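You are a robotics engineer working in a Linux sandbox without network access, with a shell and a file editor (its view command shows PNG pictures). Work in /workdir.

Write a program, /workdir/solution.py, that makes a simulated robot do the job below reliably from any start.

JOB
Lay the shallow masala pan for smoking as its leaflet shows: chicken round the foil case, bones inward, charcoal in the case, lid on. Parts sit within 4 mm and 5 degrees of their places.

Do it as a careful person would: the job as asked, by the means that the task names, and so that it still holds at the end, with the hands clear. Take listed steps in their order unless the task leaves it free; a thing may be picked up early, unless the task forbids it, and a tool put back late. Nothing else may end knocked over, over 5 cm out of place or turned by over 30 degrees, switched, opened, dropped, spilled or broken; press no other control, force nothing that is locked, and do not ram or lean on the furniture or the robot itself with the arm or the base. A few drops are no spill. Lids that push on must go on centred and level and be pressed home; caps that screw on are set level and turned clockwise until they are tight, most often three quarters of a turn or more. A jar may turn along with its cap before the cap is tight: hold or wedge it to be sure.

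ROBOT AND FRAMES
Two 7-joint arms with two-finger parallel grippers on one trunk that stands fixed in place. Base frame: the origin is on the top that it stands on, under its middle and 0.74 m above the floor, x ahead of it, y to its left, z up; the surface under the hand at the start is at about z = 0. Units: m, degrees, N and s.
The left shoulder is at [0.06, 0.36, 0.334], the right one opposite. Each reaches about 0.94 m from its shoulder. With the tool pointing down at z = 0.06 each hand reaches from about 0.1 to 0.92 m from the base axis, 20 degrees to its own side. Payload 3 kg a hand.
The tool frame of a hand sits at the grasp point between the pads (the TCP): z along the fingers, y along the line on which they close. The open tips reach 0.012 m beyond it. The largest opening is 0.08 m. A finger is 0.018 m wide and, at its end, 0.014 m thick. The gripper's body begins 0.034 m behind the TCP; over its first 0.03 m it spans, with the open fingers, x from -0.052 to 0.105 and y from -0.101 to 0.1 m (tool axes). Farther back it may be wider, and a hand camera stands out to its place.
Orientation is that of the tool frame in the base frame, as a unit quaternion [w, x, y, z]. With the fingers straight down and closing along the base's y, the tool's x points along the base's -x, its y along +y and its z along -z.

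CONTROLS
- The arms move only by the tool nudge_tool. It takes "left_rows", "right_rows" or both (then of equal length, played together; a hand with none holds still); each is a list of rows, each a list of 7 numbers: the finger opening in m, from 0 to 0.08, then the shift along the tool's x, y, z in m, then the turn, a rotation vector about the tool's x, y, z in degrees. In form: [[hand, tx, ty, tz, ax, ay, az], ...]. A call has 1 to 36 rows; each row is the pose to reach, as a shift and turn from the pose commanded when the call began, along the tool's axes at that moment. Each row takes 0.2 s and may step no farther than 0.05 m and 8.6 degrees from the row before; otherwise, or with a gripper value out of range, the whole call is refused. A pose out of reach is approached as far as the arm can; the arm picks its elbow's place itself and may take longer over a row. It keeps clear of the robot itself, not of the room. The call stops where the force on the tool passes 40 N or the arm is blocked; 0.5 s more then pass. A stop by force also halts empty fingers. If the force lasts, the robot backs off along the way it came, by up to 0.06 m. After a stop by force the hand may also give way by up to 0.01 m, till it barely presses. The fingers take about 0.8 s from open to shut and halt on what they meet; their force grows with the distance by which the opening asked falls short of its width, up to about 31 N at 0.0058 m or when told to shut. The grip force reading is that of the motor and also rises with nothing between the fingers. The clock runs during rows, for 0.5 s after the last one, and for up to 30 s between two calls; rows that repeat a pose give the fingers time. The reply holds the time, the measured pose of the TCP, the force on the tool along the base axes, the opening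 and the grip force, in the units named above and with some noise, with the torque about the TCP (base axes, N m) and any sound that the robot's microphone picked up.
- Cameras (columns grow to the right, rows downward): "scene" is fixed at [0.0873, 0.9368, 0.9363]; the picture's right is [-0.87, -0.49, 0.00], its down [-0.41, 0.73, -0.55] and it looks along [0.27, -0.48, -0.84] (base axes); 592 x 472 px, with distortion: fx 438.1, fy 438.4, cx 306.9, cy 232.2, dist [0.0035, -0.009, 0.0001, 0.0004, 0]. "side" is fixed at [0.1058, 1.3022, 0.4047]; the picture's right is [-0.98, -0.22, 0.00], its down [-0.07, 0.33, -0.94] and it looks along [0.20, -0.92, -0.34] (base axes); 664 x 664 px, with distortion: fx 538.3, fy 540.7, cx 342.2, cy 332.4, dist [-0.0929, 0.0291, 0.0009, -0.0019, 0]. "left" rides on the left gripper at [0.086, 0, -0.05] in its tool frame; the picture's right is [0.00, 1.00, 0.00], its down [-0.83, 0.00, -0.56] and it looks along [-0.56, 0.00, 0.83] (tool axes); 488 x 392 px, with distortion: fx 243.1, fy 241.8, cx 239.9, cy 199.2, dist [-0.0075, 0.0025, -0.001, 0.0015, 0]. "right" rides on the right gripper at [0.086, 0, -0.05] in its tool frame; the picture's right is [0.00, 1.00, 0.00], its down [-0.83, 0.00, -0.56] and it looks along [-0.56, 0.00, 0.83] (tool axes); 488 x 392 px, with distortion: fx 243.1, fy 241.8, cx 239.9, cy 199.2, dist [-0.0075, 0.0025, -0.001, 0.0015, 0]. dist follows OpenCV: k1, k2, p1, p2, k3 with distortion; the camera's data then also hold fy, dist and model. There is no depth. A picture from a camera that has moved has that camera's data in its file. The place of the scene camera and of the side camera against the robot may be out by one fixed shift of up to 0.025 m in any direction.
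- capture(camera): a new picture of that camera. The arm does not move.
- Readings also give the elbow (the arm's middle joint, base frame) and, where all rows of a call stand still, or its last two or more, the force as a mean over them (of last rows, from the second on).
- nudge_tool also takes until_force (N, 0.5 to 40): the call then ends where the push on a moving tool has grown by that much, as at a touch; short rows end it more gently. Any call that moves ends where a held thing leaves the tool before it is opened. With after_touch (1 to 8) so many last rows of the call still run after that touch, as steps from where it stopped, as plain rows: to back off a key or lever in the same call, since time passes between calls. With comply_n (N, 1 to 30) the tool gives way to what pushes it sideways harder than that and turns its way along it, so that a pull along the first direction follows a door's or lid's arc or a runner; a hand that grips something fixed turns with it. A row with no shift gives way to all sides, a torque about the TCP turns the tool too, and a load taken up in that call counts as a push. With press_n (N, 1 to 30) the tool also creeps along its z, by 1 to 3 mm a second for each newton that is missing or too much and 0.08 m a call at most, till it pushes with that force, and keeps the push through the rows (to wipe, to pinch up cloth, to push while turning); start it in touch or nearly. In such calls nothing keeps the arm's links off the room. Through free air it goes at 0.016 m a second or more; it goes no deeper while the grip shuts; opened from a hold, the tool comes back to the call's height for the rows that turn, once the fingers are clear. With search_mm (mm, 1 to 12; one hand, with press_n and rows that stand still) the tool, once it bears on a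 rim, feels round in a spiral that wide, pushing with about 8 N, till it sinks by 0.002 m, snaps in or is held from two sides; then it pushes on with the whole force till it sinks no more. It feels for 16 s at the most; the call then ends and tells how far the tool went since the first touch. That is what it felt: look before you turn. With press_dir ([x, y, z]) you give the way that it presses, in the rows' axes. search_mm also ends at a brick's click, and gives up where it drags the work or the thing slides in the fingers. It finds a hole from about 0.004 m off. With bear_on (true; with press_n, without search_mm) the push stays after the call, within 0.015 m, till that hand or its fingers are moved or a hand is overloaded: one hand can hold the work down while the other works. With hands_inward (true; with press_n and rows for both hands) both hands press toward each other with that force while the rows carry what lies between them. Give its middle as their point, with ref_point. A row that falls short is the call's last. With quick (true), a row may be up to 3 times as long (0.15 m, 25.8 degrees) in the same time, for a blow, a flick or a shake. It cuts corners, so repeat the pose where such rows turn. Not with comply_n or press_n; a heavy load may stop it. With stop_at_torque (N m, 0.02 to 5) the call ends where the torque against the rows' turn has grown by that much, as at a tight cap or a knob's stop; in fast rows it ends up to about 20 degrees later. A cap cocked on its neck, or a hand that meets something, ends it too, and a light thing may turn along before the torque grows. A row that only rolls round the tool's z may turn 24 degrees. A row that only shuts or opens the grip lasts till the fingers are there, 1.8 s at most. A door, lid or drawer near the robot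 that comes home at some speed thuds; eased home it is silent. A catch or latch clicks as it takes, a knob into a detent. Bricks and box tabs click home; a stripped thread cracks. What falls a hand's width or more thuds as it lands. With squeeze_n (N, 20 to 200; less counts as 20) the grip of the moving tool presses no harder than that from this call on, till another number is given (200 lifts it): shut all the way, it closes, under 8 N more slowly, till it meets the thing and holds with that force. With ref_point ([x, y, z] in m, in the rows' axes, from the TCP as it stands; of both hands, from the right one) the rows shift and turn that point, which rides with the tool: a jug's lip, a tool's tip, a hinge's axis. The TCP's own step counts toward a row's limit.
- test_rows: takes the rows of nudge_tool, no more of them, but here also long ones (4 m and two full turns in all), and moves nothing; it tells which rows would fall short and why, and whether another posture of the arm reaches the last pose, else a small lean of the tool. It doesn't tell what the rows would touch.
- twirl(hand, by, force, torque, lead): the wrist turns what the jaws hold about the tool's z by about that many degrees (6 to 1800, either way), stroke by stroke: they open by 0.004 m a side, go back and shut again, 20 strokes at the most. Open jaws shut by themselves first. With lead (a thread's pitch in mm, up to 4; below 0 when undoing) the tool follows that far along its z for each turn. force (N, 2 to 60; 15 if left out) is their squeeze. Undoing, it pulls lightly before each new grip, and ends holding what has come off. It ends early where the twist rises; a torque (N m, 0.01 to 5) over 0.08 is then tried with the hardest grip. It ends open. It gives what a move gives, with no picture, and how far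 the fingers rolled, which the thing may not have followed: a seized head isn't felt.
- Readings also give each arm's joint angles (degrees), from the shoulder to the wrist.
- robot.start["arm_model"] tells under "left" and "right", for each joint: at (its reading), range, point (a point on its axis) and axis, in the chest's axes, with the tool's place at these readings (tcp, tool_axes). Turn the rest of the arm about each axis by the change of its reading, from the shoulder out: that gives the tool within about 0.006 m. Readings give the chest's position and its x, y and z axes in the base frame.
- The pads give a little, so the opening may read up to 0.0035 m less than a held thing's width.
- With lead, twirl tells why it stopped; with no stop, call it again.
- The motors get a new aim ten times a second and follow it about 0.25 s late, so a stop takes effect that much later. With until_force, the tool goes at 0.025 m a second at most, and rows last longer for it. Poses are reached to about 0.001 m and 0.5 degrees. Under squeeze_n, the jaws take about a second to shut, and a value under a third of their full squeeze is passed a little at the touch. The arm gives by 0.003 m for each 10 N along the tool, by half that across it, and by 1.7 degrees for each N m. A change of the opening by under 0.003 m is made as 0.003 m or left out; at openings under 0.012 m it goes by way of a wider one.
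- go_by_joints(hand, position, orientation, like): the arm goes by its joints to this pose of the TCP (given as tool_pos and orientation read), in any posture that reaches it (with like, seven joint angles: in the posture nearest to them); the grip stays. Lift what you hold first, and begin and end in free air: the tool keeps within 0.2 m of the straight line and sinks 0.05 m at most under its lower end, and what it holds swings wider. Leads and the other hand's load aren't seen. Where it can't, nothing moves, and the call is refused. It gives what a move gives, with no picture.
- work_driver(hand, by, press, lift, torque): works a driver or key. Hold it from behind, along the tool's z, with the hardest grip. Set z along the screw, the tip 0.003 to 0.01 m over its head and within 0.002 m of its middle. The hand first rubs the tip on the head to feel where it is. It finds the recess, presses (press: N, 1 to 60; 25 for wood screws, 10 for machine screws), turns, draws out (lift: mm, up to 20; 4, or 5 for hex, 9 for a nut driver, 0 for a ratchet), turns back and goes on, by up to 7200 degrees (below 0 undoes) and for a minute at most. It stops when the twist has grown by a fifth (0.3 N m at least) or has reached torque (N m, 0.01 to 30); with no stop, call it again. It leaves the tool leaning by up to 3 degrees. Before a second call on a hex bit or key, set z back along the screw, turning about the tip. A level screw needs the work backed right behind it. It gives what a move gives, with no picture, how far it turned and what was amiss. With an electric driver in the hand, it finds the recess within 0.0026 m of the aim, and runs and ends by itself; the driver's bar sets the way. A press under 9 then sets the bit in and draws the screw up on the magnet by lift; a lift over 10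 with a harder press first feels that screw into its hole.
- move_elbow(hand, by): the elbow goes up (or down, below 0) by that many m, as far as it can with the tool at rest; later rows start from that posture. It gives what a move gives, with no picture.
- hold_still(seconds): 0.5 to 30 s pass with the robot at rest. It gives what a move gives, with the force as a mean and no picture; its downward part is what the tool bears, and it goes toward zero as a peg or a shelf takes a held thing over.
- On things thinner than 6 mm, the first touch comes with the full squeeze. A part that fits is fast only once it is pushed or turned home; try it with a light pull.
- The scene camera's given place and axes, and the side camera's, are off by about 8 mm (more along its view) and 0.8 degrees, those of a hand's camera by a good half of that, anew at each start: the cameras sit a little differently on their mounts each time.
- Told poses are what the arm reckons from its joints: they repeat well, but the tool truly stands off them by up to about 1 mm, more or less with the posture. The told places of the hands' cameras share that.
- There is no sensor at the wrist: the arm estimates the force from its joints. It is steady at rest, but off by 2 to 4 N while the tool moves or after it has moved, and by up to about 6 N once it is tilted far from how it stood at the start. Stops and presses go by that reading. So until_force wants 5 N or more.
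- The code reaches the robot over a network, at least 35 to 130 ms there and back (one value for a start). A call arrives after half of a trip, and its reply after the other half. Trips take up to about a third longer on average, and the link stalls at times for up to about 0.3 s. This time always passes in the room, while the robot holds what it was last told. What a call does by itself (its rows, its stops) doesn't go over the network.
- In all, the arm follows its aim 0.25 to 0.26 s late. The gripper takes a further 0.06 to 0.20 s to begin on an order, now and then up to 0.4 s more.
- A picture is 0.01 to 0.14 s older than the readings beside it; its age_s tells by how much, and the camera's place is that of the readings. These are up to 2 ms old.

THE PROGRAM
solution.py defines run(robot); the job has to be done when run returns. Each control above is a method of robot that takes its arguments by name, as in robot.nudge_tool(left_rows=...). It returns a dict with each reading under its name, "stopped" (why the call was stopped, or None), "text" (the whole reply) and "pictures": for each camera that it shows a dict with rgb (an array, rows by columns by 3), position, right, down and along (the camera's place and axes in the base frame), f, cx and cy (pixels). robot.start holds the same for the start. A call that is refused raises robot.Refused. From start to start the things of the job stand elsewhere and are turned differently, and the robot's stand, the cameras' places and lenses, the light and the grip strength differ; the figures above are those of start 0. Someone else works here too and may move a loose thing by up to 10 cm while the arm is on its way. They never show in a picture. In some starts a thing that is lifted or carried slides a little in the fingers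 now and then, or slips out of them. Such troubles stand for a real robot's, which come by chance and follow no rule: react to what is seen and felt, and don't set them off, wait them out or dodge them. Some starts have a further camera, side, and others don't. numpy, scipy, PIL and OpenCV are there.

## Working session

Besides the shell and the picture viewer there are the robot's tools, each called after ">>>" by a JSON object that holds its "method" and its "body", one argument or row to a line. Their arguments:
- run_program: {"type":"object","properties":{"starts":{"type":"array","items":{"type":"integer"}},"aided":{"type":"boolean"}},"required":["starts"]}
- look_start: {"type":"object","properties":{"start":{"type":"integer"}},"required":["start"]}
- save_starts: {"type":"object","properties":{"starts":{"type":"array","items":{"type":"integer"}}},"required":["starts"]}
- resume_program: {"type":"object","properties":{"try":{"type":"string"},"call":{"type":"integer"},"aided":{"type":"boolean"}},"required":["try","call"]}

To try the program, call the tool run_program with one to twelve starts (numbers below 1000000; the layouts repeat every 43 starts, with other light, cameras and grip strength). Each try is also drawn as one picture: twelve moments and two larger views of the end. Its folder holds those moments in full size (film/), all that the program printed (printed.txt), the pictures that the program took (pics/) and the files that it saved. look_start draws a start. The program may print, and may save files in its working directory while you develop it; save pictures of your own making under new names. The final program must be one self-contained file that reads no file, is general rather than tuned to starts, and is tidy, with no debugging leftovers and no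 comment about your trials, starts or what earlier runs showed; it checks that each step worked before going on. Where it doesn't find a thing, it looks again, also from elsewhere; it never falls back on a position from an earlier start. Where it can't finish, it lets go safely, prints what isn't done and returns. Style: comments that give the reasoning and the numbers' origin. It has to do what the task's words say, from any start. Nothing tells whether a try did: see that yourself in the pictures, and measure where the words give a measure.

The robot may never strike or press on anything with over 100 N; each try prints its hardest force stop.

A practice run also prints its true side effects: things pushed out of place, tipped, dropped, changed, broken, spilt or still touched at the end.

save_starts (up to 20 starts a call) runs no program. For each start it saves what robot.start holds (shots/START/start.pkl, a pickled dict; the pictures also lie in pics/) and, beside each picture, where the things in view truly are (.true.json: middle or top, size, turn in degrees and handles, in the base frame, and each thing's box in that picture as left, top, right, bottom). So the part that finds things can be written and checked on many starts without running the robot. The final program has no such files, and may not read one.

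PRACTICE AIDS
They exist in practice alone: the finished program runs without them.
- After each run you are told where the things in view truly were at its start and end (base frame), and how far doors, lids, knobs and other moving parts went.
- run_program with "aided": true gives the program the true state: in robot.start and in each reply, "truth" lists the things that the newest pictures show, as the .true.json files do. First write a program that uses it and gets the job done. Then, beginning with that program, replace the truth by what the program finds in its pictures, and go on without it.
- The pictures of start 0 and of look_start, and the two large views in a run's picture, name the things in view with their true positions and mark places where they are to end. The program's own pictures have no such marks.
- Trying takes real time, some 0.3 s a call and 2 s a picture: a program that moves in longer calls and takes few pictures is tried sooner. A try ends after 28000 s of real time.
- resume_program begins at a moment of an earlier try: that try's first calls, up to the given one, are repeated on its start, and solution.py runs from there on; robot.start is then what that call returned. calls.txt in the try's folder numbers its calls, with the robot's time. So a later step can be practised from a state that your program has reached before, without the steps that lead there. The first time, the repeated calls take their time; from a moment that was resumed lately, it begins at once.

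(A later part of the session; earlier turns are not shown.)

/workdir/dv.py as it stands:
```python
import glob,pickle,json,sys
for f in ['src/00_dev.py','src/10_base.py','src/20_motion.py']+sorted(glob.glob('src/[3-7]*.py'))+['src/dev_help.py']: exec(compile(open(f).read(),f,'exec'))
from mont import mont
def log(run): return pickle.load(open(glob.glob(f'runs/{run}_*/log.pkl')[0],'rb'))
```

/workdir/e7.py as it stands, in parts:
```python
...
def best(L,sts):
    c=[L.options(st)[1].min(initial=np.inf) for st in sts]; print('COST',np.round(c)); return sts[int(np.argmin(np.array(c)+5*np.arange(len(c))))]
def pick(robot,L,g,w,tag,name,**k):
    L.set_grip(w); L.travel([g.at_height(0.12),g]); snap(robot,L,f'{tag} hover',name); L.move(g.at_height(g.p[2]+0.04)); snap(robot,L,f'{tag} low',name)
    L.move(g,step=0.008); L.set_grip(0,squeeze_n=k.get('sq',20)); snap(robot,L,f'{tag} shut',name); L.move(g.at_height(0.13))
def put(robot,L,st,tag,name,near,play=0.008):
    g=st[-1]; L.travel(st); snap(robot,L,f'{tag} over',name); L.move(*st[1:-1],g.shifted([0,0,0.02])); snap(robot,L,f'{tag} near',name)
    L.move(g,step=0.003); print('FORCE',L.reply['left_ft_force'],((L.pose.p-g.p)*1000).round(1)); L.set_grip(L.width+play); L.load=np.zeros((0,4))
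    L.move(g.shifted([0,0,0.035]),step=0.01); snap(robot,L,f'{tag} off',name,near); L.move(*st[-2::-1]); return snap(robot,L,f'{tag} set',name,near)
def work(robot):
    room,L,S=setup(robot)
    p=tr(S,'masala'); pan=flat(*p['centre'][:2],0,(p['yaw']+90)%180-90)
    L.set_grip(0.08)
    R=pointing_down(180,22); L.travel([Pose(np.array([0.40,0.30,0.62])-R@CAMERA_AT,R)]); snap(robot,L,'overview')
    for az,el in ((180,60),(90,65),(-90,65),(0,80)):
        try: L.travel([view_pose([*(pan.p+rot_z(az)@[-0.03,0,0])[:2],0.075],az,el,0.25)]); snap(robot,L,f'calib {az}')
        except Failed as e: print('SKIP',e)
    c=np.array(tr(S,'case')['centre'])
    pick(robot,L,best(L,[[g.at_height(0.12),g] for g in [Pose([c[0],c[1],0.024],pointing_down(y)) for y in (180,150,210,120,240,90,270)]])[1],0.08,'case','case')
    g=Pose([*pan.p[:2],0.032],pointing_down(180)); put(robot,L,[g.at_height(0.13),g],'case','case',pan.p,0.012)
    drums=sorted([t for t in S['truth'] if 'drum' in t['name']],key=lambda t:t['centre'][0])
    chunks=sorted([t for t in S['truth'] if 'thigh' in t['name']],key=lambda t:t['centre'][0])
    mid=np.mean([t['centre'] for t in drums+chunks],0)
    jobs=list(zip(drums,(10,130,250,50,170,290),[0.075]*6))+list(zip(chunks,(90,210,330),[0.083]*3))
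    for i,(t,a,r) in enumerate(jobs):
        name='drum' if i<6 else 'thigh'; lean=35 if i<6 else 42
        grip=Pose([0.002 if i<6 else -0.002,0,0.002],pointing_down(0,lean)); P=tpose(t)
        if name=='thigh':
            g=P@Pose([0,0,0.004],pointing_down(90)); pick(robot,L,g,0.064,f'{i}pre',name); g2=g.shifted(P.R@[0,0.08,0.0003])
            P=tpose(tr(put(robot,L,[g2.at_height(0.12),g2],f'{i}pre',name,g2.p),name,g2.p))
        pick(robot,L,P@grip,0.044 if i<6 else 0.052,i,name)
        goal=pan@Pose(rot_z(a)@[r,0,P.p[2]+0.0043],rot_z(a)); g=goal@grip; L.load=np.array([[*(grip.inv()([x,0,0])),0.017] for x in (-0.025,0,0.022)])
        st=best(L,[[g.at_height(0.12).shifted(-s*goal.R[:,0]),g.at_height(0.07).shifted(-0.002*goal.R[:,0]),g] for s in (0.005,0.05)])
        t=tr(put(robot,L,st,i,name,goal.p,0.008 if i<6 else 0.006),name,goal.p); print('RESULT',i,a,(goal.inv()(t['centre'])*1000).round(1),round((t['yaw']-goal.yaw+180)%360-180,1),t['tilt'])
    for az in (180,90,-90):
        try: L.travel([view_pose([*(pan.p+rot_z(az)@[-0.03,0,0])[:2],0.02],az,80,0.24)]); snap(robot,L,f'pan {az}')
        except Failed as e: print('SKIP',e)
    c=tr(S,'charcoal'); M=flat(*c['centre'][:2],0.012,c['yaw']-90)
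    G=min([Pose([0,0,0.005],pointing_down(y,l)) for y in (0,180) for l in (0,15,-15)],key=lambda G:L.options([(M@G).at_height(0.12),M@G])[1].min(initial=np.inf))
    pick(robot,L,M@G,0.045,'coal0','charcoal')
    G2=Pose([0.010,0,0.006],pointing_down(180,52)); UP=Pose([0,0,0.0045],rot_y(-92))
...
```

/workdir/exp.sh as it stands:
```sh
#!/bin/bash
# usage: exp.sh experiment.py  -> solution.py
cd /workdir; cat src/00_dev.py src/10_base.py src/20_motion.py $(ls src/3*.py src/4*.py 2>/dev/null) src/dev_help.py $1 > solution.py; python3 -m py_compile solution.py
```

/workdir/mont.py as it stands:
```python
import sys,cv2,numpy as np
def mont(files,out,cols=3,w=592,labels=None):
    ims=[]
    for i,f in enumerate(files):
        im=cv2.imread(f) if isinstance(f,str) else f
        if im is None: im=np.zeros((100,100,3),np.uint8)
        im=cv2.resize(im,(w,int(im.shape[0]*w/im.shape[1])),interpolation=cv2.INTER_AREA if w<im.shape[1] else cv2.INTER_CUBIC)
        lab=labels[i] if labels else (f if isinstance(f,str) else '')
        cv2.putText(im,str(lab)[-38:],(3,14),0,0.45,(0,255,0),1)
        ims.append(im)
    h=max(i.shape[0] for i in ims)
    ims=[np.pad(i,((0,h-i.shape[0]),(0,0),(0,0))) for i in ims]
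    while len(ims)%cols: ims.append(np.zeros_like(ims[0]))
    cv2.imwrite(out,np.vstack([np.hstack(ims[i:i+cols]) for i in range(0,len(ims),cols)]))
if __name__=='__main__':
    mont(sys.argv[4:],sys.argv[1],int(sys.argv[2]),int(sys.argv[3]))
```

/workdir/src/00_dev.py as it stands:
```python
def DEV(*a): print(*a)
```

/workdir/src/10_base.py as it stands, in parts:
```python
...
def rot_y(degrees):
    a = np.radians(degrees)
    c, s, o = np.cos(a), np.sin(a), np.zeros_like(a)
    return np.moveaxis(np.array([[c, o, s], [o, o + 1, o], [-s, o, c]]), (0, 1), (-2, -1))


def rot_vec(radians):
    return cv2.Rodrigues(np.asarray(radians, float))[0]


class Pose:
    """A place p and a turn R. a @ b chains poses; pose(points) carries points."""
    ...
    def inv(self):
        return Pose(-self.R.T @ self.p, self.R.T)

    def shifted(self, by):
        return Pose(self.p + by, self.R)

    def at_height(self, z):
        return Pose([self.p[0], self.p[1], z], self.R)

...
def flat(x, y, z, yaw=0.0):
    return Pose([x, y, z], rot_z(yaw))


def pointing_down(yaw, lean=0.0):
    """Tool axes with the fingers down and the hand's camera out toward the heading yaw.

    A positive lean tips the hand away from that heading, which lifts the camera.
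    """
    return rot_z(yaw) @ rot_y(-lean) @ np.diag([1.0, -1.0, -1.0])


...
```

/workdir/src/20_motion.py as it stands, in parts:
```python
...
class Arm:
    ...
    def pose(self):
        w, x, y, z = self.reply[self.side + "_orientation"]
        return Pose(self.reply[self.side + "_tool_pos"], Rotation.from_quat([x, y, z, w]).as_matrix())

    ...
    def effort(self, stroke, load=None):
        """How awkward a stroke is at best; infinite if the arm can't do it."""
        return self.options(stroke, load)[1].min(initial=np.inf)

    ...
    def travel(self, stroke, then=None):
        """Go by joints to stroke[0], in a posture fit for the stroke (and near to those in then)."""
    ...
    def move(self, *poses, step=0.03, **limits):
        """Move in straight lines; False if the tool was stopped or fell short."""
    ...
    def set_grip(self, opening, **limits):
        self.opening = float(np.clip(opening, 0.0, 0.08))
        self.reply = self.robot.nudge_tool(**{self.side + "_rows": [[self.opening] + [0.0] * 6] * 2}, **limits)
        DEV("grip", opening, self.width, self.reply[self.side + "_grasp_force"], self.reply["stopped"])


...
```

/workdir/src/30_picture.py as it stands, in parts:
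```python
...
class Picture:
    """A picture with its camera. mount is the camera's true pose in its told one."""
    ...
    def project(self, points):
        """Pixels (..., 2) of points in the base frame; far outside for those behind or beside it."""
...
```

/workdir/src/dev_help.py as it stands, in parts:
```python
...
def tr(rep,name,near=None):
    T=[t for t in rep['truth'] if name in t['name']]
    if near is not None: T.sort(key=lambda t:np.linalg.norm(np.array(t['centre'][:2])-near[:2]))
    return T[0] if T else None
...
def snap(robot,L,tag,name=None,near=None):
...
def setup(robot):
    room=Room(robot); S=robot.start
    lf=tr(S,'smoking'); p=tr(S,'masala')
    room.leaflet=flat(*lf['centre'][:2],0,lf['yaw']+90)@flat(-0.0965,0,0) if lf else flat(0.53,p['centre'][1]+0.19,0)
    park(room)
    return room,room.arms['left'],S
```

View /workdir/v/a.png

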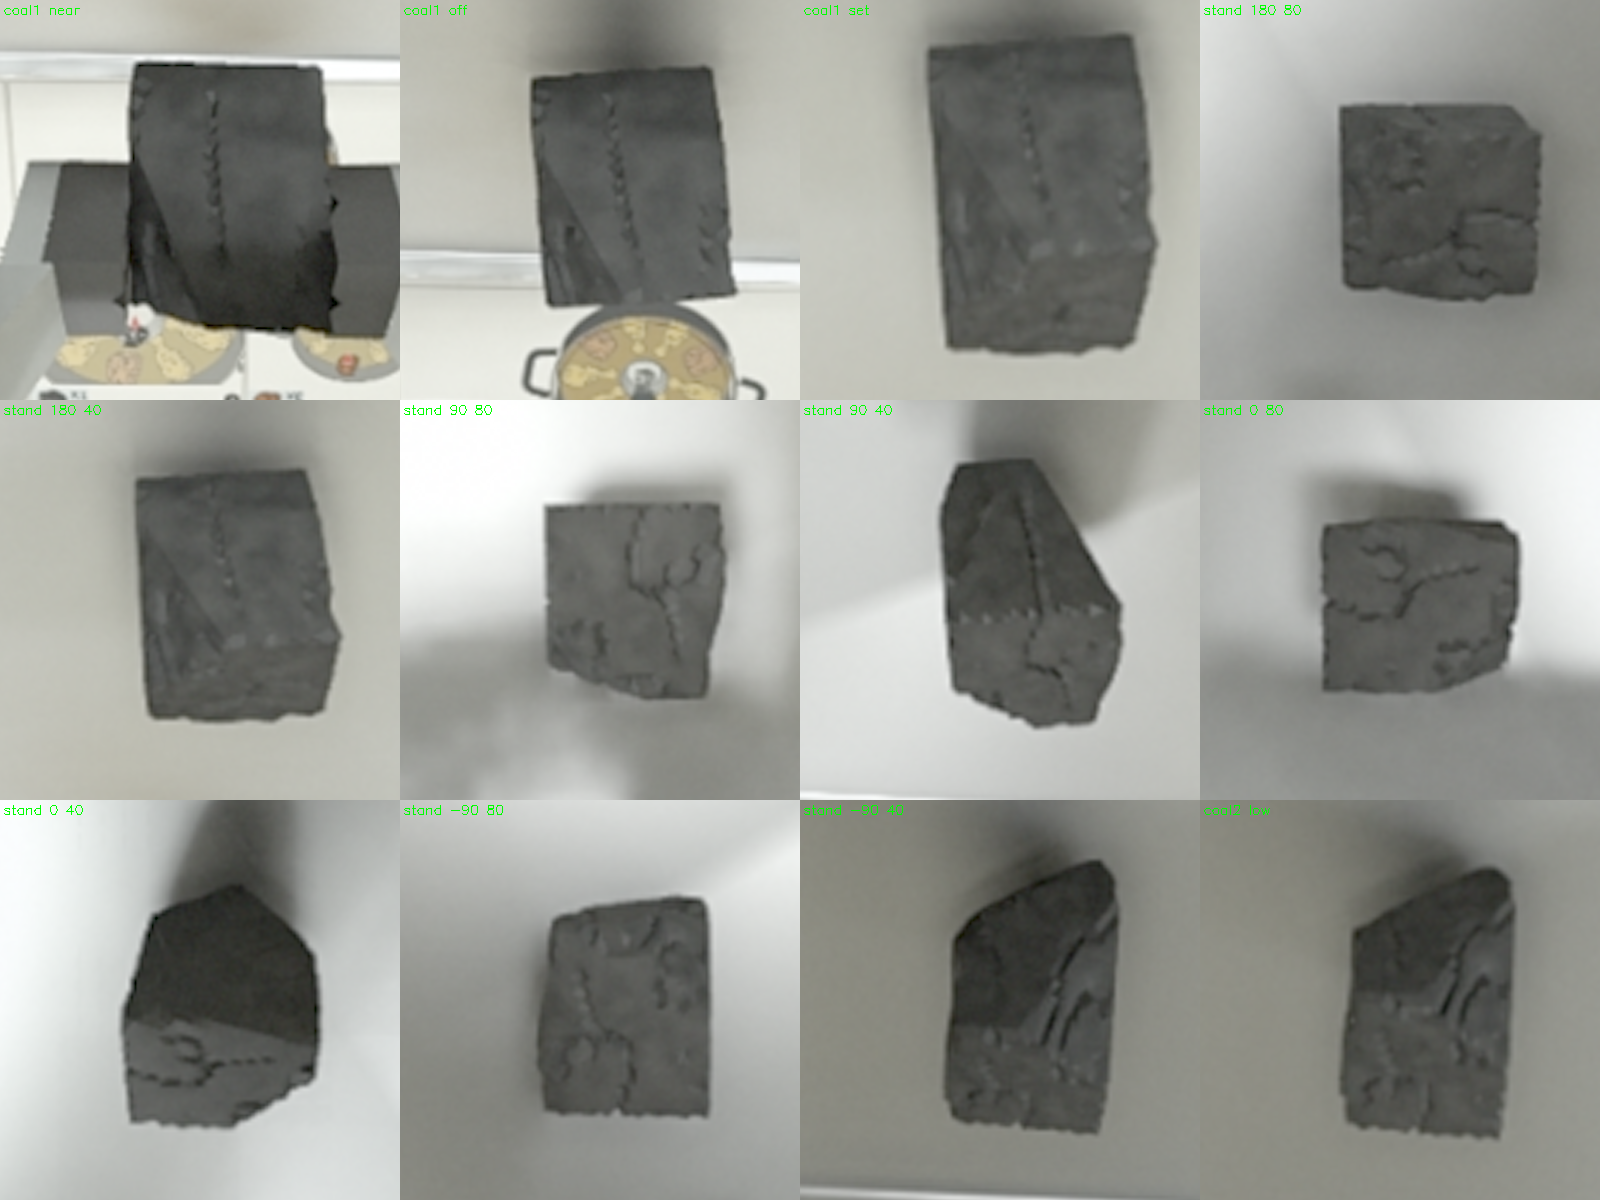

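```bash
cd /workdir; cat > a8.py <<'E'
from dv import *
from scipy.spatial import ConvexHull
D=pickle.load(open('models2.pkl','rb')); C=D['coal']; ims=[];labs=[]
vs=sorted(C['views'],key=lambda v:Picture(v[1]).pose.p[0]/np.linalg.norm(Picture(v[1]).pose.p))
for t,dd,_ in vs[:6]+vs[-2:]:
    P=Picture(dd); u,v=P.project(np.zeros(3)); s=0.028*243/np.linalg.norm(P.pose.p)
    M=np.array([[200/s,0,200-u*200/s],[0,200/s,200-v*200/s]])
    im=cv2.warpAffine(P.rgb,M,(400,400),flags=cv2.INTER_CUBIC)[::-1,::-1]; im=(255*(im.clip(0,90)/90)**0.7).astype(np.uint8)
    ims.append(im[...,::-1].copy()); labs.append(f'{t} {(P.pose.p*1000).round()}')
for f,b in (('v/leaf_006003.png',(280,730,420,870)),):
    a=cv2.imread(f)[b[0]:b[1],b[2]:b[3]]; ims.append((255*(a/255.)**0.7).astype(np.uint8)); labs.append('leaf')
mont(ims,'v/a.png',3,450,labs)
V=C['V']; print((V[np.argsort(V[:,0])][:25]*1000).round(1))
E
python3 a8.py; ls v
```

```text
[[-16.6   5.8   8.4]
 [-16.3  11.8   7.9]
 [-16.3  -0.5  -9.2]
 [-16.3 -12.6   8.3]
 [-16.3 -11.7   4.2]
 [-16.    4.2  -7.6]
 [-15.6  12.9  -2. ]
 [-15.5 -13.4   8.2]
 [-15.3  11.5   9.5]
 [-15.   12.8   8.7]
 [-12.5  -2.  -11.4]
 [-12.1 -13.1  10.8]
 [-10.8 -13.8   8.3]
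 [ -8.9  12.5  10.9]
 [ -8.   -9.6  12.2]
 [ -7.1 -10.8  -8.1]
 [ -3.1   6.1 -10.9]
 [ -1.9 -13.4   8.3]
 [ -1.6 -13.1  -8.3]
 [ -0.7  12.8  11.5]
 [ -0.3 -11.3 -11.7]
 [ -0.    4.3  14.9]
 [  0.2  13.4  -6.9]
 [  4.    2.1 -12. ]
 [  9.2 -13.5 -10.2]]
a.png
b.png
leaf_006003.png
leaf_006008.png
leaf_006010.png
leaf_006013.png
leaf_006015.png
leaf_006017.png
leaf_006022.png
```

View /workdir/v/a.png

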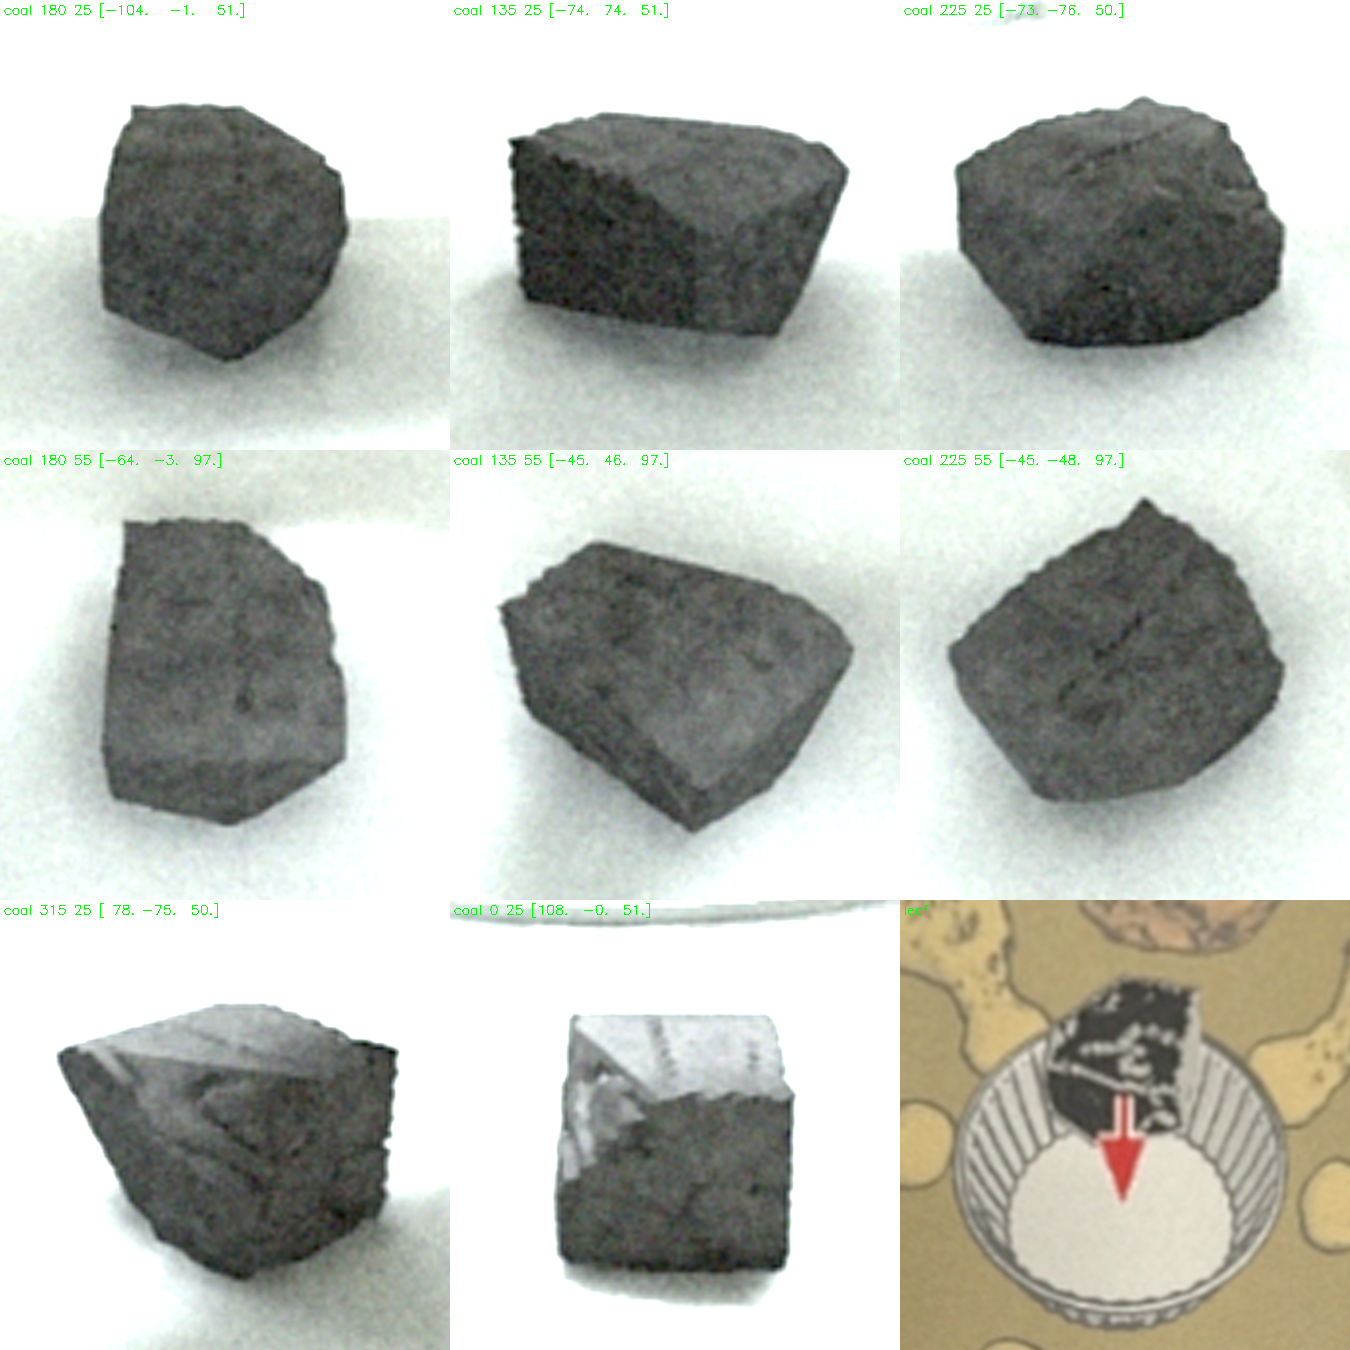

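```bash
cd /workdir; python3 - <<'E'
s=open('e7.py').read()
head=s[:s.index('def work(robot):')]
open('e9.py','w').write(head+'''def work(robot):
    room,L,S=setup(robot)
    c=tr(S,'charcoal'); M=flat(*c['centre'],c['yaw']-90)
    G2=Pose([0.010,0,0.006],pointing_down(180,50)); UP=Pose([0,0,0.0045],rot_y(-92))
    pick(robot,L,M@G2,0.04,'coal1','charcoal')
    W=flat(0.54,0.2,0.012,0); B=W@UP; g0=B@G2
    L.travel([g0.at_height(0.14),g0]); L.move(g0.shifted([0,0,0.01]))
    def turned(g,c,v): return Pose(c,np.eye(3))@Pose(R=rot_vec(np.radians([v[0],v[1],0])))@Pose(-c)@g
    def state():
        t=tr(snap(robot,L,'t'),'charcoal'); return t
    g=g0.shifted([0,0,0.01])
    for want in [(0,0),(0,-3),(3,0),(-3,0),(3,-3),(-3,-3),(0,-6),(6,0),(-6,0),(0,3),(-3,3),(3,3)]:
        # the tilt in the air, from four known turns
        c=np.array(state()['centre']); obs=[]
        for v in ((0,-8),(8,0),(-8,0),(0,2)):
            L.move(turned(g,c,v)); obs.append((v,state()['tilt']))
        e=least_squares(lambda x:[np.hypot(x[0]+v[0],x[1]+v[1])-t for v,t in obs],[0.1,0.1]).x
        g=turned(g,c,np.array(want)-e); g=g.shifted([B.p[0]-c[0],B.p[1]-c[1],0]); L.move(g); a=state()
        g=g.shifted([0,0,0.0175-a['centre'][2]]); L.move(g,step=0.002); a=state(); f=L.reply['left_ft_force']
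        L.set_grip(0.04); robot.hold_still(seconds=1); b=tr(snap(robot,L,f'rest {want}'),'charcoal')
        print('TEST',want,'was',e.round(1),'held',a['centre'],a['tilt'],a['yaw'],f,'rest',b['centre'],b['tilt'],b['yaw'],b['foot_top_z'])
        if b['tilt']>25: return
        g=g0.shifted(np.array(b['centre'])-B.p); L.move(g); L.set_grip(0,squeeze_n=20); g=g.shifted([0,0,0.01]); L.move(g)
''')
E
./exp.sh e9.py
```

```text
(no output)
```

>>> {"method": "run_program", "body": {
  "starts": [34],
  "aided": true
}}

```text
start 34: the program ran to its end; ended at 99 s after 119 calls; force stops 2, the hardest at 61 N; side effects: none; picture: runs/022_start34/film.png
truly, at the start (base frame, m): shallow masala pan middle [0.345, 0.45, 0.038], turned 0.0 degrees; marinated drumstick middle [0.23, 0.804, 0.019], turned -3.0 degrees; marinated drumstick middle [0.232, 0.736, 0.019], turned -3.0 degrees; marinated thigh chunk middle [0.233, 0.668, 0.02], turned -3.0 degrees; marinated drumstick middle [0.328, 0.806, 0.019], turned 1.0 degrees; marinated drumstick middle [0.33, 0.738, 0.019], turned 1.0 degrees; marinated thigh chunk middle [0.331, 0.67, 0.02], turned 1.0 degrees; marinated drumstick middle [0.426, 0.809, 0.019], turned 5.0 degrees; marinated drumstick middle [0.428, 0.741, 0.019], turned 5.0 degrees; marinated thigh chunk middle [0.429, 0.673, 0.02], turned 5.0 degrees; pleated foil case middle [0.607, 0.326, 0.015], turned -145.0 degrees; charcoal chunk middle [0.569, 0.129, 0.012], turned 9.0 degrees; domed pan lid middle [0.242, 0.144, 0.029], turned 0.0 degrees; green tikka cube middle [0.446, -0.055, 0.026], turned -83.0 degrees; green tikka cube middle [0.446, -0.125, 0.026], turned -97.0 degrees; orange tikka cube middle [0.379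, -0.055, 0.026], turned -97.0 degrees
truly, at the end (base frame, m): shallow masala pan middle [0.345, 0.45, 0.038], turned 0.0 degrees; marinated drumstick middle [0.23, 0.804, 0.019], turned -3.0 degrees; marinated drumstick middle [0.232, 0.736, 0.019], turned -3.0 degrees; marinated thigh chunk middle [0.233, 0.668, 0.02], turned -3.0 degrees; marinated drumstick middle [0.328, 0.806, 0.019], turned 1.0 degrees; marinated drumstick middle [0.33, 0.738, 0.019], turned 1.0 degrees; marinated thigh chunk middle [0.331, 0.67, 0.02], turned 1.0 degrees; marinated drumstick middle [0.426, 0.809, 0.019], turned 5.0 degrees; marinated drumstick middle [0.428, 0.741, 0.019], turned 5.0 degrees; marinated thigh chunk middle [0.429, 0.673, 0.02], turned 5.0 degrees; pleated foil case middle [0.607, 0.326, 0.015], turned -145.0 degrees; charcoal chunk middle [0.567, 0.195, 0.014], turned 138.0 degrees; domed pan lid middle [0.242, 0.144, 0.029], turned 0.0 degrees; green tikka cube middle [0.446, -0.055, 0.026], turned -83.0 degrees; orange tikka cube middle [0.379, -0.055, 0.026], turned -97.0 degrees; green tikka cube middle [0.446, -0.125, 0.026], turned -97.0 degrees
truly, parts that move: light switch rocker turns from -7 (shut) to 7 (open) degrees: 7 at the start, 7 to 7 on the way, 7 at the end
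 -1.1, 0.9] 0.0405 None
grip 0 0.0267 17.8 None
move [0.5357 0.201  0.0368] [ 0.   0.1 -0.4] 0.3 [ -65.   80.   67.  144. -149.   67.   97.] [-0.3, 1.0, -3.1] 0.0267 None
move [0.5344 0.201  0.0357] [-1.6 -1.2  3.4] 1.8 [ -65.   79.   65.  146. -158.   68.  102.] [-1.1, 3.7, 8.4] 0.0267 None
move [0.5357 0.1996 0.0367] [ 1.2  0.8 -3.9] 1.7 [ -61.   79.   67.  144. -149.   75.   96.] [-0.1, 0.7, -1.3] 0.0267 None
move [0.5357 0.2024 0.0367] [0.4 0.2 0.6] 0.2 [ -70.   83.   66.  144. -152.   60.   99.] [-1.0, -0.2, -2.4] 0.0267 None
move [0.536 0.201 0.037] [-0.   0.5  1.1] 0.4 [ -66.   80.   68.  144. -146.   67.   95.] [-0.3, 0.3, -1.7] 0.0267 None
move [0.532  0.2004 0.0362] [0.1 0.4 0.6] 0.3 [ -67.   81.   65.  146. -156.   66.  101.] [0.7, 1.0, -1.8] 0.0267 None
move [0.532  0.2004 0.0257] [0.9 0.2 5.7] 2.6 [ -66.   81.   65.  144. -153.   66.  100.] [3.5, 1.9, 16.4] 0.0267 None
grip 0.04 0.0397 0.0 None
TEST (-3, 0) was [-0.5  4.2] held [0.54, 0.2, 0.022] 3 91.0 [3.5, 1.9, 16.4] rest [0.544, 0.196, 0.018] 25 90.0 [-0.005, 0.041]
move [0.5377 0.196  0.0278] [-3.4  0.7 -0.1] 0.9 [ -64.   80.   66.  143. -150.   66.   97.] [-5.9, 8.1, 14.4] 0.0394 None
grip 0 0.0 28.7 None
move [0.5377 0.196  0.0378] [ 1.8 -0.3 -4.7] 2.4 [ -64.   81.   66.  144. -152.   68.  100.] [0.0, 0.3, -2.3] 0.0 None
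move [0.5346 0.196  0.0335] [ 2.6 -1.6  6.1] 1.5 [ -64.   80.   65.  145. -157.   70.  102.] [7.7, -1.8, 16.2] 0.0 None
move [0.5377 0.1927 0.0377] [-2.1  1.5 -6. ] 1.4 [ -60.   79.   67.  144. -148.   76.   96.] [-1.0, 1.0, 1.0] 0.0 None
move [0.5377 0.1993 0.0374] [ 0.1 -0.3 -0. ] 0.4 [ -69.   83.   66.  143. -152.   60.   99.] [-0.6, -1.0, -2.4] 0.0 None
move [0.5385 0.196  0.0388] [0.2 0.3 0.4] 0.4 [ -65.   81.   68.  143. -146.   67.   95.] [-0.4, 0.3, -2.5] 0.0 None
move [ 0.5053  0.2007 -0.0009] [31.2 -4.  36.1] 58.5 [ -64.   80.   66.  145. -154.   70.  100.] [-0.4, 0.2, -1.6] 0.0 stopped in row 3 (left hand): the force on the tool passed its limit at 42 N (the readings are from after the stop); the commanded pose is now the measured one
move [0.5053 0.2007 0.0026] [28.8 -4.  39. ] 55.3 [ -62.   73.   65.  146. -156.   67.  108.] [0.1, 1.4, -0.5] 0.0 stopped in row 5 (left hand): the force on the tool passed its limit at 61 N (the readings are from after the stop); the commanded pose is now the measured one
grip 0.04 0.04 0.1 None
TEST (3, -3) was [ 0.  59.2] held [0.567, 0.195, 0.014] 58 138.0 [0.1, 1.4, -0.5] rest [0.567, 0.195, 0.014] 58 138.0 [-0.01, 0.038]
```

```bash
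cd /workdir; grep -E "TEST" runs/022_start34/printed.txt
```

```text
TEST (0, 0) was [0.  1.5] held [0.54, 0.199, 0.018] 1 91.0 [-0.6, -0.2, -1.2] rest [0.539, 0.198, 0.017] 0 89.0 [0.0, 0.034]
TEST (0, -3) was [-0.   0.5] held [0.54, 0.201, 0.02] 2 91.0 [1.4, 0.7, 14.1] rest [0.539, 0.2, 0.017] 0 93.0 [0.0, 0.034]
TEST (3, 0) was [0.9 0.5] held [0.541, 0.199, 0.018] 3 91.0 [0.1, 0.2, 0.4] rest [0.542, 0.201, 0.017] 7 91.0 [-0.002, 0.036]
TEST (-3, 0) was [-0.5  4.2] held [0.54, 0.2, 0.022] 3 91.0 [3.5, 1.9, 16.4] rest [0.544, 0.196, 0.018] 25 90.0 [-0.005, 0.041]
TEST (3, -3) was [ 0.  59.2] held [0.567, 0.195, 0.014] 58 138.0 [0.1, 1.4, -0.5] rest [0.567, 0.195, 0.014] 58 138.0 [-0.01, 0.038]
```

```bash
cd /workdir; python3 - <<'E'
s=open('e7.py').read()
head=s[:s.index('def work(robot):')]
open('e10.py','w').write(head+'''def work(robot):
    room,L,S=setup(robot); rng=np.random.default_rng(1)
    p=tr(S,'masala'); pan=flat(*p['centre'][:2],0,(p['yaw']+90)%180-90)
    c=np.array(tr(S,'case')['centre'])
    pick(robot,L,best(L,[[g.at_height(0.12),g] for g in [Pose([c[0],c[1],0.024],pointing_down(y)) for y in (180,150,210,120,240,90,270)]])[1],0.08,'case','case')
    g=Pose([*pan.p[:2],0.032],pointing_down(180)); put(robot,L,[g.at_height(0.13),g],'case','case',pan.p,0.012)
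    c=tr(S,'charcoal'); M=flat(*c['centre'],c['yaw']-90)
    G2=Pose([0.011,0,0.0065],pointing_down(180,54)); UP=Pose([0,0,0.0053],rot_y(-94))
    pick(robot,L,M@G2,0.04,'coal1','charcoal')
    W=flat(0.54,0.2,0.012,0); g0=W@UP@G2
    b=tr(put(robot,L,[g0.at_height(0.14),g0],'coal1','charcoal',W.p),'charcoal'); print('STAND',b)
    LEAN=np.radians([4.0,5.7,0])*[-1,1,0]   # filled below
    def body(t):
        B=flat(*t['centre'],t['yaw'])
        return B
    # body x = model y, body y = model z; the second rest tips the top toward (-x,-y)
    TIP=np.array([-0.82,-0.57,0]); AX=np.cross([0,0,1],TIP)
    G3=Pose([0,-0.002,0.022],pointing_down(90))
    if L.effort([(body(b)@G3).at_height(0.12),body(b)@G3])>100: G3=Pose([0,-0.002,0.022],pointing_down(270))
    pick(robot,L,body(b)@G3,0.037,'coal2','charcoal')
    first=True
    for bias,dz in [(2,0.0003)]+[(bi,dz) for dz in (0.0003,0.001,-0.0005,0.0003) for bi in (0,1,2,3,4,6)]:
        held=Pose(R=rot_vec(np.radians([4.0,0,0]))) if b['tilt']>3 else Pose()
        held=Pose([0,0,0],held.R)
        goal=pan@Pose([0,0,0.028+dz],rot_vec(-AX*np.radians(bias)))
        g=goal@held.inv()@G3
        if first: L.travel([g.at_height(0.13),g]); snap(robot,L,'coal2 over'); L.move(g.shifted([0,0,0.012])); first=False
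        else: L.move(g.shifted([0,0,0.012]))
        a=tr(snap(robot,L,f'near {bias} {dz}'),'charcoal')
        g=g.shifted([0,0,0.04+dz-a['centre'][2]]) if abs(a['centre'][2]-0.04-dz)>0.0008 else g
        L.move(g,step=0.002); f=L.reply['left_ft_force']; w=L.width
        L.set_grip(L.width+0.007); L.move(g.shifted([0,0,0.035]),step=0.01); r=snap(robot,L,f'rest {bias} {dz}'); b=tr(r,'charcoal')
        print('TEST',bias,dz,'held',a['centre'],a['tilt'],a['yaw'],w,f,'rest',b['centre'],b['tilt'],b['yaw'],'case',tr(r,'case')['centre'])
        if b['tilt']>15: return
        g=body(b)@G3; L.move(g,step=0.01); L.set_grip(0,squeeze_n=20); L.move(g.shifted([0,0,0.012]),step=0.004)
''')
E
./exp.sh e10.py
```

```text
(no output)
```

>>> {"method": "run_program", "body": {
  "starts": [34],
  "aided": true
}}

```text
start 34: the program ran to its end; ended at 337 s after 311 calls; force stops 0; side effects: dum coal is still touched; picture: runs/023_start34/film.png
truly, at the start (base frame, m): shallow masala pan middle [0.345, 0.45, 0.038], turned 0.0 degrees; marinated drumstick middle [0.23, 0.804, 0.019], turned -3.0 degrees; marinated drumstick middle [0.232, 0.736, 0.019], turned -3.0 degrees; marinated thigh chunk middle [0.233, 0.668, 0.02], turned -3.0 degrees; marinated drumstick middle [0.328, 0.806, 0.019], turned 1.0 degrees; marinated drumstick middle [0.33, 0.738, 0.019], turned 1.0 degrees; marinated thigh chunk middle [0.331, 0.67, 0.02], turned 1.0 degrees; marinated drumstick middle [0.426, 0.809, 0.019], turned 5.0 degrees; marinated drumstick middle [0.428, 0.741, 0.019], turned 5.0 degrees; marinated thigh chunk middle [0.429, 0.673, 0.02], turned 5.0 degrees; pleated foil case middle [0.607, 0.326, 0.015], turned -145.0 degrees; charcoal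 chunk middle [0.569, 0.129, 0.012], turned 9.0 degrees; domed pan lid middle [0.242, 0.144, 0.029], turned 0.0 degrees; green tikka cube middle [0.446, -0.055, 0.026], turned -83.0 degrees; green tikka cube middle [0.446, -0.125, 0.026], turned -97.0 degrees; orange tikka cube middle [0.379, -0.055, 0.026], turned -97.0 degrees
truly, at the end (base frame, m): shallow masala pan middle [0.345, 0.45, 0.038], turned 0.0 degrees; marinated drumstick middle [0.23, 0.804, 0.019], turned -3.0 degrees; marinated drumstick middle [0.232, 0.736, 0.019], turned -3.0 degrees; marinated thigh chunk middle [0.233, 0.668, 0.02], turned -3.0 degrees; marinated drumstick middle [0.328, 0.806, 0.019], turned 1.0 degrees; marinated drumstick middle [0.33, 0.738, 0.019], turned 1.0 degrees; marinated thigh chunk middle [0.331, 0.67, 0.02], turned 1.0 degrees; marinated drumstick middle [0.426, 0.809, 0.019], turned 5.0 degrees; marinated drumstick middle [0.428, 0.741, 0.019], turned 5.0 degrees; marinated thigh chunk middle [0.429, 0.673, 0.02], turned 5.0 degrees; pleated foil case middle [0.336, 0.453, 0.023], turned -170.0 degrees; charcoal chunk middle [0.342, 0.45, 0.04], turned 1.0 degrees; domed pan lid middle [0.242, 0.144, 0.029], turned 0.0 degrees; steel chicken tray middle [0.329, 0.737, 0.006], turned -89.0 degrees; smoking leaflet middle [0.632, 0.673, 0.133], turned -89.0 degrees; three-armed handle middle [0.337, -0.66, 0.016], turned -90.0 degrees
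truly, parts that move: light switch rocker turns from -7 (shut) to 7 (open) degrees: 7 at the start, 7 to 7 on the way, 7 at the end
one
move [0.3431 0.447  0.062 ] [-0.3  2.   0.8] 0.3 [  66.   14.  -66.  167.   63.   15. -149.] [0.3, -0.1, -1.2] 0.0259 None
move [0.3459 0.4502 0.0624] [-0.8  1.8  0.6] 0.2 [  64.   14.  -70.  166.   56.   22. -151.] [0.0, 0.2, -0.5] 0.0259 None
move [0.3459 0.4502 0.0504] [-0.6  1.4  1.6] 0.2 [  57.   17.  -61.  164.   64.   23. -156.] [0.0, -0.2, 4.3] 0.0259 None
grip 0.0329 0.0329 0.0 None
move [0.3459 0.4502 0.0854] [-0.6  2.   1.3] 0.1 [  89.   15.  -96.  167.   51.   27. -146.] [0.1, -1.4, -0.6] 0.0329 None
TEST 3 0.0003 held [0.344, 0.452, 0.04] 6 0.0 0.0259 [0.0, -0.2, 4.3] rest [0.345, 0.448, 0.028] 7 0.0 case [0.337, 0.453, 0.023]
move [0.345 0.446 0.05 ] [-0.7  1.1  0.7] 0.5 [  55.   16.  -54.  166.   69.   14. -157.] [0.1, -0.6, 1.1] 0.0329 None
grip 0 0.0262 18.4 None
move [0.345 0.446 0.062] [-0.4  1.1  1. ] 0.5 [  63.   12.  -64.  168.   58.   13. -148.] [-0.6, -1.3, -1.1] 0.0262 None
move [0.3463 0.4504 0.0624] [-0.6  1.8  0.9] 0.3 [  61.   12.  -69.  166.   51.   22. -148.] [-0.7, -2.0, 0.0] 0.0262 None
move [0.3463 0.4504 0.0504] [-0.3  1.1  1.7] 0.3 [  54.   15.  -59.  164.   59.   23. -153.] [-1.5, -2.5, 6.5] 0.0262 None
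grip 0.0332 0.0332 0.1 None
move [0.3463 0.4504 0.0854] [-0.8  2.1  1. ] 0.3 [  89.   13.  -98.  167.   46.   26. -143.] [-0.3, -1.9, -1.0] 0.0332 None
TEST 4 0.0003 held [0.344, 0.451, 0.04] 8 0.0 0.0262 [-1.5, -2.5, 6.5] rest [0.344, 0.449, 0.028] 7 0.0 case [0.335, 0.453, 0.023]
move [0.344 0.447 0.05 ] [-0.3  1.6  0.8] 0.4 [  47.   13.  -48.  166.   66.   11. -155.] [1.1, -0.5, 1.3] 0.0332 None
grip 0 0.0262 17.7 None
move [0.344 0.447 0.062] [-0.8  1.8  0.5] 0.4 [  56.    9.  -58.  169.   52.   10. -144.] [0.5, -0.9, -1.1] 0.0262 None
move [0.3469 0.4509 0.0623] [-1.   1.4  0.8] 0.5 [  56.   10.  -66.  165.   43.   23. -142.] [0.9, -1.6, 0.1] 0.0262 None
move [0.3469 0.4509 0.0503] [-0.6  1.3  1.9] 0.4 [  49.   14.  -57.  164.   52.   23. -148.] [-1.0, -2.2, 10.7] 0.0262 None
grip 0.0332 0.0332 0.1 None
move [0.3469 0.4509 0.0853] [-1.1  1.5  0.4] 0.4 [  91.   10. -102.  167.   37.   27. -137.] [0.6, -0.3, -1.0] 0.0332 None
TEST 6 0.0003 held [0.343, 0.45, 0.041] 9 0.0 0.0262 [-1.0, -2.2, 10.7] rest [0.343, 0.449, 0.028] 4 1.0 case [0.335, 0.453, 0.023]
move [0.343 0.447 0.05 ] [-0.8  1.9  0.6] 0.2 [  39.   11.  -40.  167.   61.    8. -150.] [0.7, -0.1, 0.7] 0.0332 None
grip 0 0.0262 17.0 None
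move [0.343 0.447 0.062] [-0.7  1.2  1.1] 0.2 [  49.    7.  -54.  170.   44.    8. -137.] [1.2, -1.0, -1.2] 0.0262 None
```

```bash
cd /workdir; grep -E "TEST|STAND|SNAP coal" runs/023_start34/printed.txt | cut -c1-220
```

```text
SNAP coal1 hover [0.569, 0.129, 0.012] 9.0 92 [-0.001, 0.025] rel [  11.2   -0.6 -108.3] -89.6 w 0.0402
SNAP coal1 low [0.569, 0.129, 0.012] 9.0 92 [-0.001, 0.025] rel [ 10.3  -0.3 -45.8] -89.8 w 0.0402
SNAP coal1 shut [0.568, 0.129, 0.012] 9.0 92 [-0.001, 0.025] rel [11.3  0.2 -5.9] -89.6 w 0.0265
SNAP coal1 over [0.541, 0.2, 0.13] 91.0 2 [0.112, 0.147] rel [ -8.   -0.1 -10.1] -89.2 w 0.0265
SNAP coal1 near [0.54, 0.199, 0.037] 91.0 2 [0.02, 0.055] rel [ -7.5   0.  -10.4] -89.2 w 0.0265
SNAP coal1 off [0.542, 0.201, 0.017] 92.0 7 [-0.002, 0.036] rel [ -9.8  -1.6 -45.9] -88.4 w 0.0343
SNAP coal1 set [0.542, 0.201, 0.017] 92.0 7 [-0.002, 0.036] rel [  -9.7   -1.5 -123.5] -88.4 w 0.0343
STAND {'name': 'charcoal chunk', 'centre': [0.542, 0.201, 0.017], 'size': [0.027, 0.024, 0.034], 'yaw': 92.0, 'tilt': 7, 'foot_top_z': [-0.002, 0.036]}
SNAP coal2 hover [0.542, 0.201, 0.017] 92.0 7 [-0.002, 0.036] rel [   1.8    0.4 -103.2] -89.9 w 0.0375
SNAP coal2 low [0.542, 0.201, 0.017] 92.0 7 [-0.002, 0.036] rel [  1.2   0.4 -61.5] -90.1 w 0.0375
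SNAP coal2 shut [0.542, 0.201, 0.017] 92.0 5 [-0.001, 0.036] rel [  1.9   0.3 -21.5] -89.9 w 0.0265
TEST 2 0.0003 held [0.344, 0.451, 0.04] 5 0.0 0.0265 [-0.2, -1.1, 1.5] rest [0.345, 0.45, 0.028] 7 1.0 case [0.346, 0.45, 0.023]
TEST 0 0.0003 held [0.344, 0.45, 0.041] 4 1.0 0.0262 [-0.4, -1.7, 0.9] rest [0.344, 0.448, 0.028] 7 1.0 case [0.345, 0.45, 0.023]
TEST 1 0.0003 held [0.343, 0.45, 0.041] 4 0.0 0.0262 [0.6, -2.2, 2.6] rest [0.344, 0.448, 0.028] 7 1.0 case [0.344, 0.45, 0.023]
TEST 2 0.0003 held [0.344, 0.451, 0.041] 4 0.0 0.0262 [-0.4, -1.5, 4.1] rest [0.344, 0.449, 0.028] 7 1.0 case [0.344, 0.45, 0.023]
TEST 3 0.0003 held [0.343, 0.449, 0.041] 6 0.0 0.0262 [-1.8, -2.3, 7.9] rest [0.344, 0.447, 0.028] 7 -3.0 case [0.343, 0.45, 0.023]
TEST 4 0.0003 held [0.344, 0.45, 0.04] 8 0.0 0.0262 [-1.1, -2.2, 7.7] rest [0.344, 0.45, 0.028] 7 1.0 case [0.341, 0.45, 0.023]
TEST 6 0.0003 held [0.344, 0.449, 0.04] 10 0.0 0.0262 [0.6, -2.8, 8.1] rest [0.343, 0.446, 0.028] 7 -5.0 case [0.339, 0.45, 0.023]
TEST 0 0.001 held [0.344, 0.45, 0.041] 4 0.0 0.0262 [0.3, -1.7, 1.1] rest [0.345, 0.448, 0.028] 7 1.0 case [0.338, 0.449, 0.023]
TEST 1 0.001 held [0.344, 0.45, 0.041] 4 1.0 0.0262 [-0.4, -2.0, 0.3] rest [0.344, 0.449, 0.028] 7 2.0 case [0.337, 0.45, 0.023]
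TEST 2 0.001 held [0.343, 0.45, 0.041] 6 0.0 0.0262 [0.9, -1.2, 0.1] rest [0.344, 0.449, 0.028] 7 1.0 case [0.337, 0.45, 0.023]
TEST 3 0.001 held [0.344, 0.451, 0.041] 5 0.0 0.0262 [0.4, -1.5, 2.2] rest [0.344, 0.449, 0.028] 7 1.0 case [0.337, 0.45, 0.023]
TEST 4 0.001 held [0.344, 0.45, 0.041] 7 1.0 0.0262 [-0.8, -1.0, 3.2] rest [0.344, 0.448, 0.028] 7 1.0 case [0.337, 0.45, 0.023]
TEST 6 0.001 held [0.344, 0.449, 0.042] 9 0.0 0.0262 [-3.1, -3.1, 12.5] rest [0.344, 0.45, 0.028] 0 5.0 case [0.337, 0.45, 0.023]
TEST 0 -0.0005 held [0.344, 0.449, 0.04] 0 1.0 0.0262 [0.5, -1.0, 2.3] rest [0.344, 0.449, 0.028] 0 1.0 case [0.338, 0.451, 0.023]
TEST 1 -0.0005 held [0.344, 0.45, 0.04] 1 0.0 0.0262 [0.0, -0.6, 2.2] rest [0.345, 0.448, 0.028] 7 1.0 case [0.338, 0.451, 0.023]
TEST 2 -0.0005 held [0.343, 0.45, 0.04] 6 0.0 0.0262 [0.2, -2.0, 5.3] rest [0.344, 0.448, 0.028] 7 1.0 case [0.337, 0.451, 0.023]
TEST 3 -0.0005 held [0.344, 0.452, 0.039] 6 0.0 0.0262 [1.0, -1.2, 6.1] rest [0.345, 0.449, 0.028] 7 1.0 case [0.338, 0.451, 0.023]
TEST 4 -0.0005 held [0.344, 0.45, 0.04] 7 0.0 0.0262 [-0.5, -2.7, 6.9] rest [0.344, 0.448, 0.028] 7 1.0 case [0.337, 0.451, 0.023]
TEST 6 -0.0005 held [0.343, 0.449, 0.04] 9 0.0 0.0262 [-1.5, -2.0, 10.1] rest [0.344, 0.448, 0.028] 7 1.0 case [0.337, 0.451, 0.023]
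TEST 0 0.0003 held [0.344, 0.45, 0.04] 5 0.0 0.0262 [0.3, -1.4, 3.8] rest [0.343, 0.449, 0.028] 7 1.0 case [0.336, 0.451, 0.023]
TEST 1 0.0003 held [0.343, 0.451, 0.041] 5 1.0 0.0262 [0.8, -1.6, 1.7] rest [0.344, 0.449, 0.028] 7 2.0 case [0.336, 0.452, 0.023]
TEST 2 0.0003 held [0.343, 0.451, 0.04] 6 0.0 0.0262 [0.3, -1.1, 1.9] rest [0.343, 0.449, 0.028] 7 3.0 case [0.336, 0.452, 0.023]
TEST 3 0.0003 held [0.344, 0.452, 0.04] 6 0.0 0.0259 [0.0, -0.2, 4.3] rest [0.345, 0.448, 0.028] 7 0.0 case [0.337, 0.453, 0.023]
TEST 4 0.0003 held [0.344, 0.451, 0.04] 8 0.0 0.0262 [-1.5, -2.5, 6.5] rest [0.344, 0.449, 0.028] 7 0.0 case [0.335, 0.453, 0.023]
TEST 6 0.0003 held [0.343, 0.45, 0.041] 9 0.0 0.0262 [-1.0, -2.2, 10.7] rest [0.343, 0.449, 0.028] 4 1.0 case [0.335, 0.453, 0.023]
```

```bash
cd /workdir; python3 - <<'E'
s=open('e10.py').read()
a=s.index('    LEAN=np')
open('e11.py','w').write(s[:a]+'''    def body(t): return flat(*t['centre'],t['yaw'])
    TIP=np.array([0.75,-0.66,0]); AX=np.cross([0,0,1],TIP)
    G3=Pose([0,-0.002,0.0235],pointing_down(90))
    if L.effort([(body(b)@G3).at_height(0.12),body(b)@G3])>100: G3=Pose([0,-0.002,0.0235],pointing_down(270))
    pick(robot,L,body(b)@G3,0.037,'coal2','charcoal')
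    first=True
    for k,(push,step) in enumerate([(p,s) for s in (0.0002,0.0005,0.001) for p in (0.005,0.0035,0.007,0.005,0.005)]):
        goal=pan@Pose([0,0,0.028]); g=goal@G3
        if b['tilt']<3: g=goal@Pose(R=rot_vec(AX*np.radians(4)))@G3
        if first: L.travel([g.at_height(0.13),g]); snap(robot,L,'coal2 over'); L.move(g.shifted([0,0,0.012])); first=False
        else: L.move(g.shifted([0,0,0.012]))
        a=tr(snap(robot,L,f'near {k}'),'charcoal')
        g=g.shifted(goal.p+[0,0,0.012]-a['centre']+0.002*(goal.R@TIP))
        L.move(g,step=0.002); f=L.reply['left_ft_force']; w=L.width
        L.set_grip(L.width+0.009); g=(goal@G3).shifted([0,0,0.0005]); L.move(g); c1=tr(snap(robot,L,f'open {k}'),'charcoal')
        far=g.shifted(-(push+0.002)*(goal.R@TIP)); L.move(far,step=0.001); c2=tr(snap(robot,L,f'pushed {k}'),'charcoal')
        L.move(g,step=step)
        L.move(g.shifted([0,0,0.035]),step=0.01)
        if k%5==0: robot.hold_still(seconds=20)
        r=snap(robot,L,f'rest {k}'); b=tr(r,'charcoal')
        print('TEST',push,step,'held',a['centre'],a['tilt'],a['yaw'],f[2],'open',c1['centre'],c1['tilt'],'pushed',c2['centre'],c2['tilt'],'rest',b['centre'],b['tilt'],b['yaw'],'case',tr(r,'case')['centre'][:2])
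        if b['tilt']>15: return
        g=body(b)@G3; L.move(g,step=0.01); L.set_grip(0,squeeze_n=20); L.move(g.shifted([0,0,0.012]),step=0.004)
''')
E
./exp.sh e11.py
```

```text
(no output)
```

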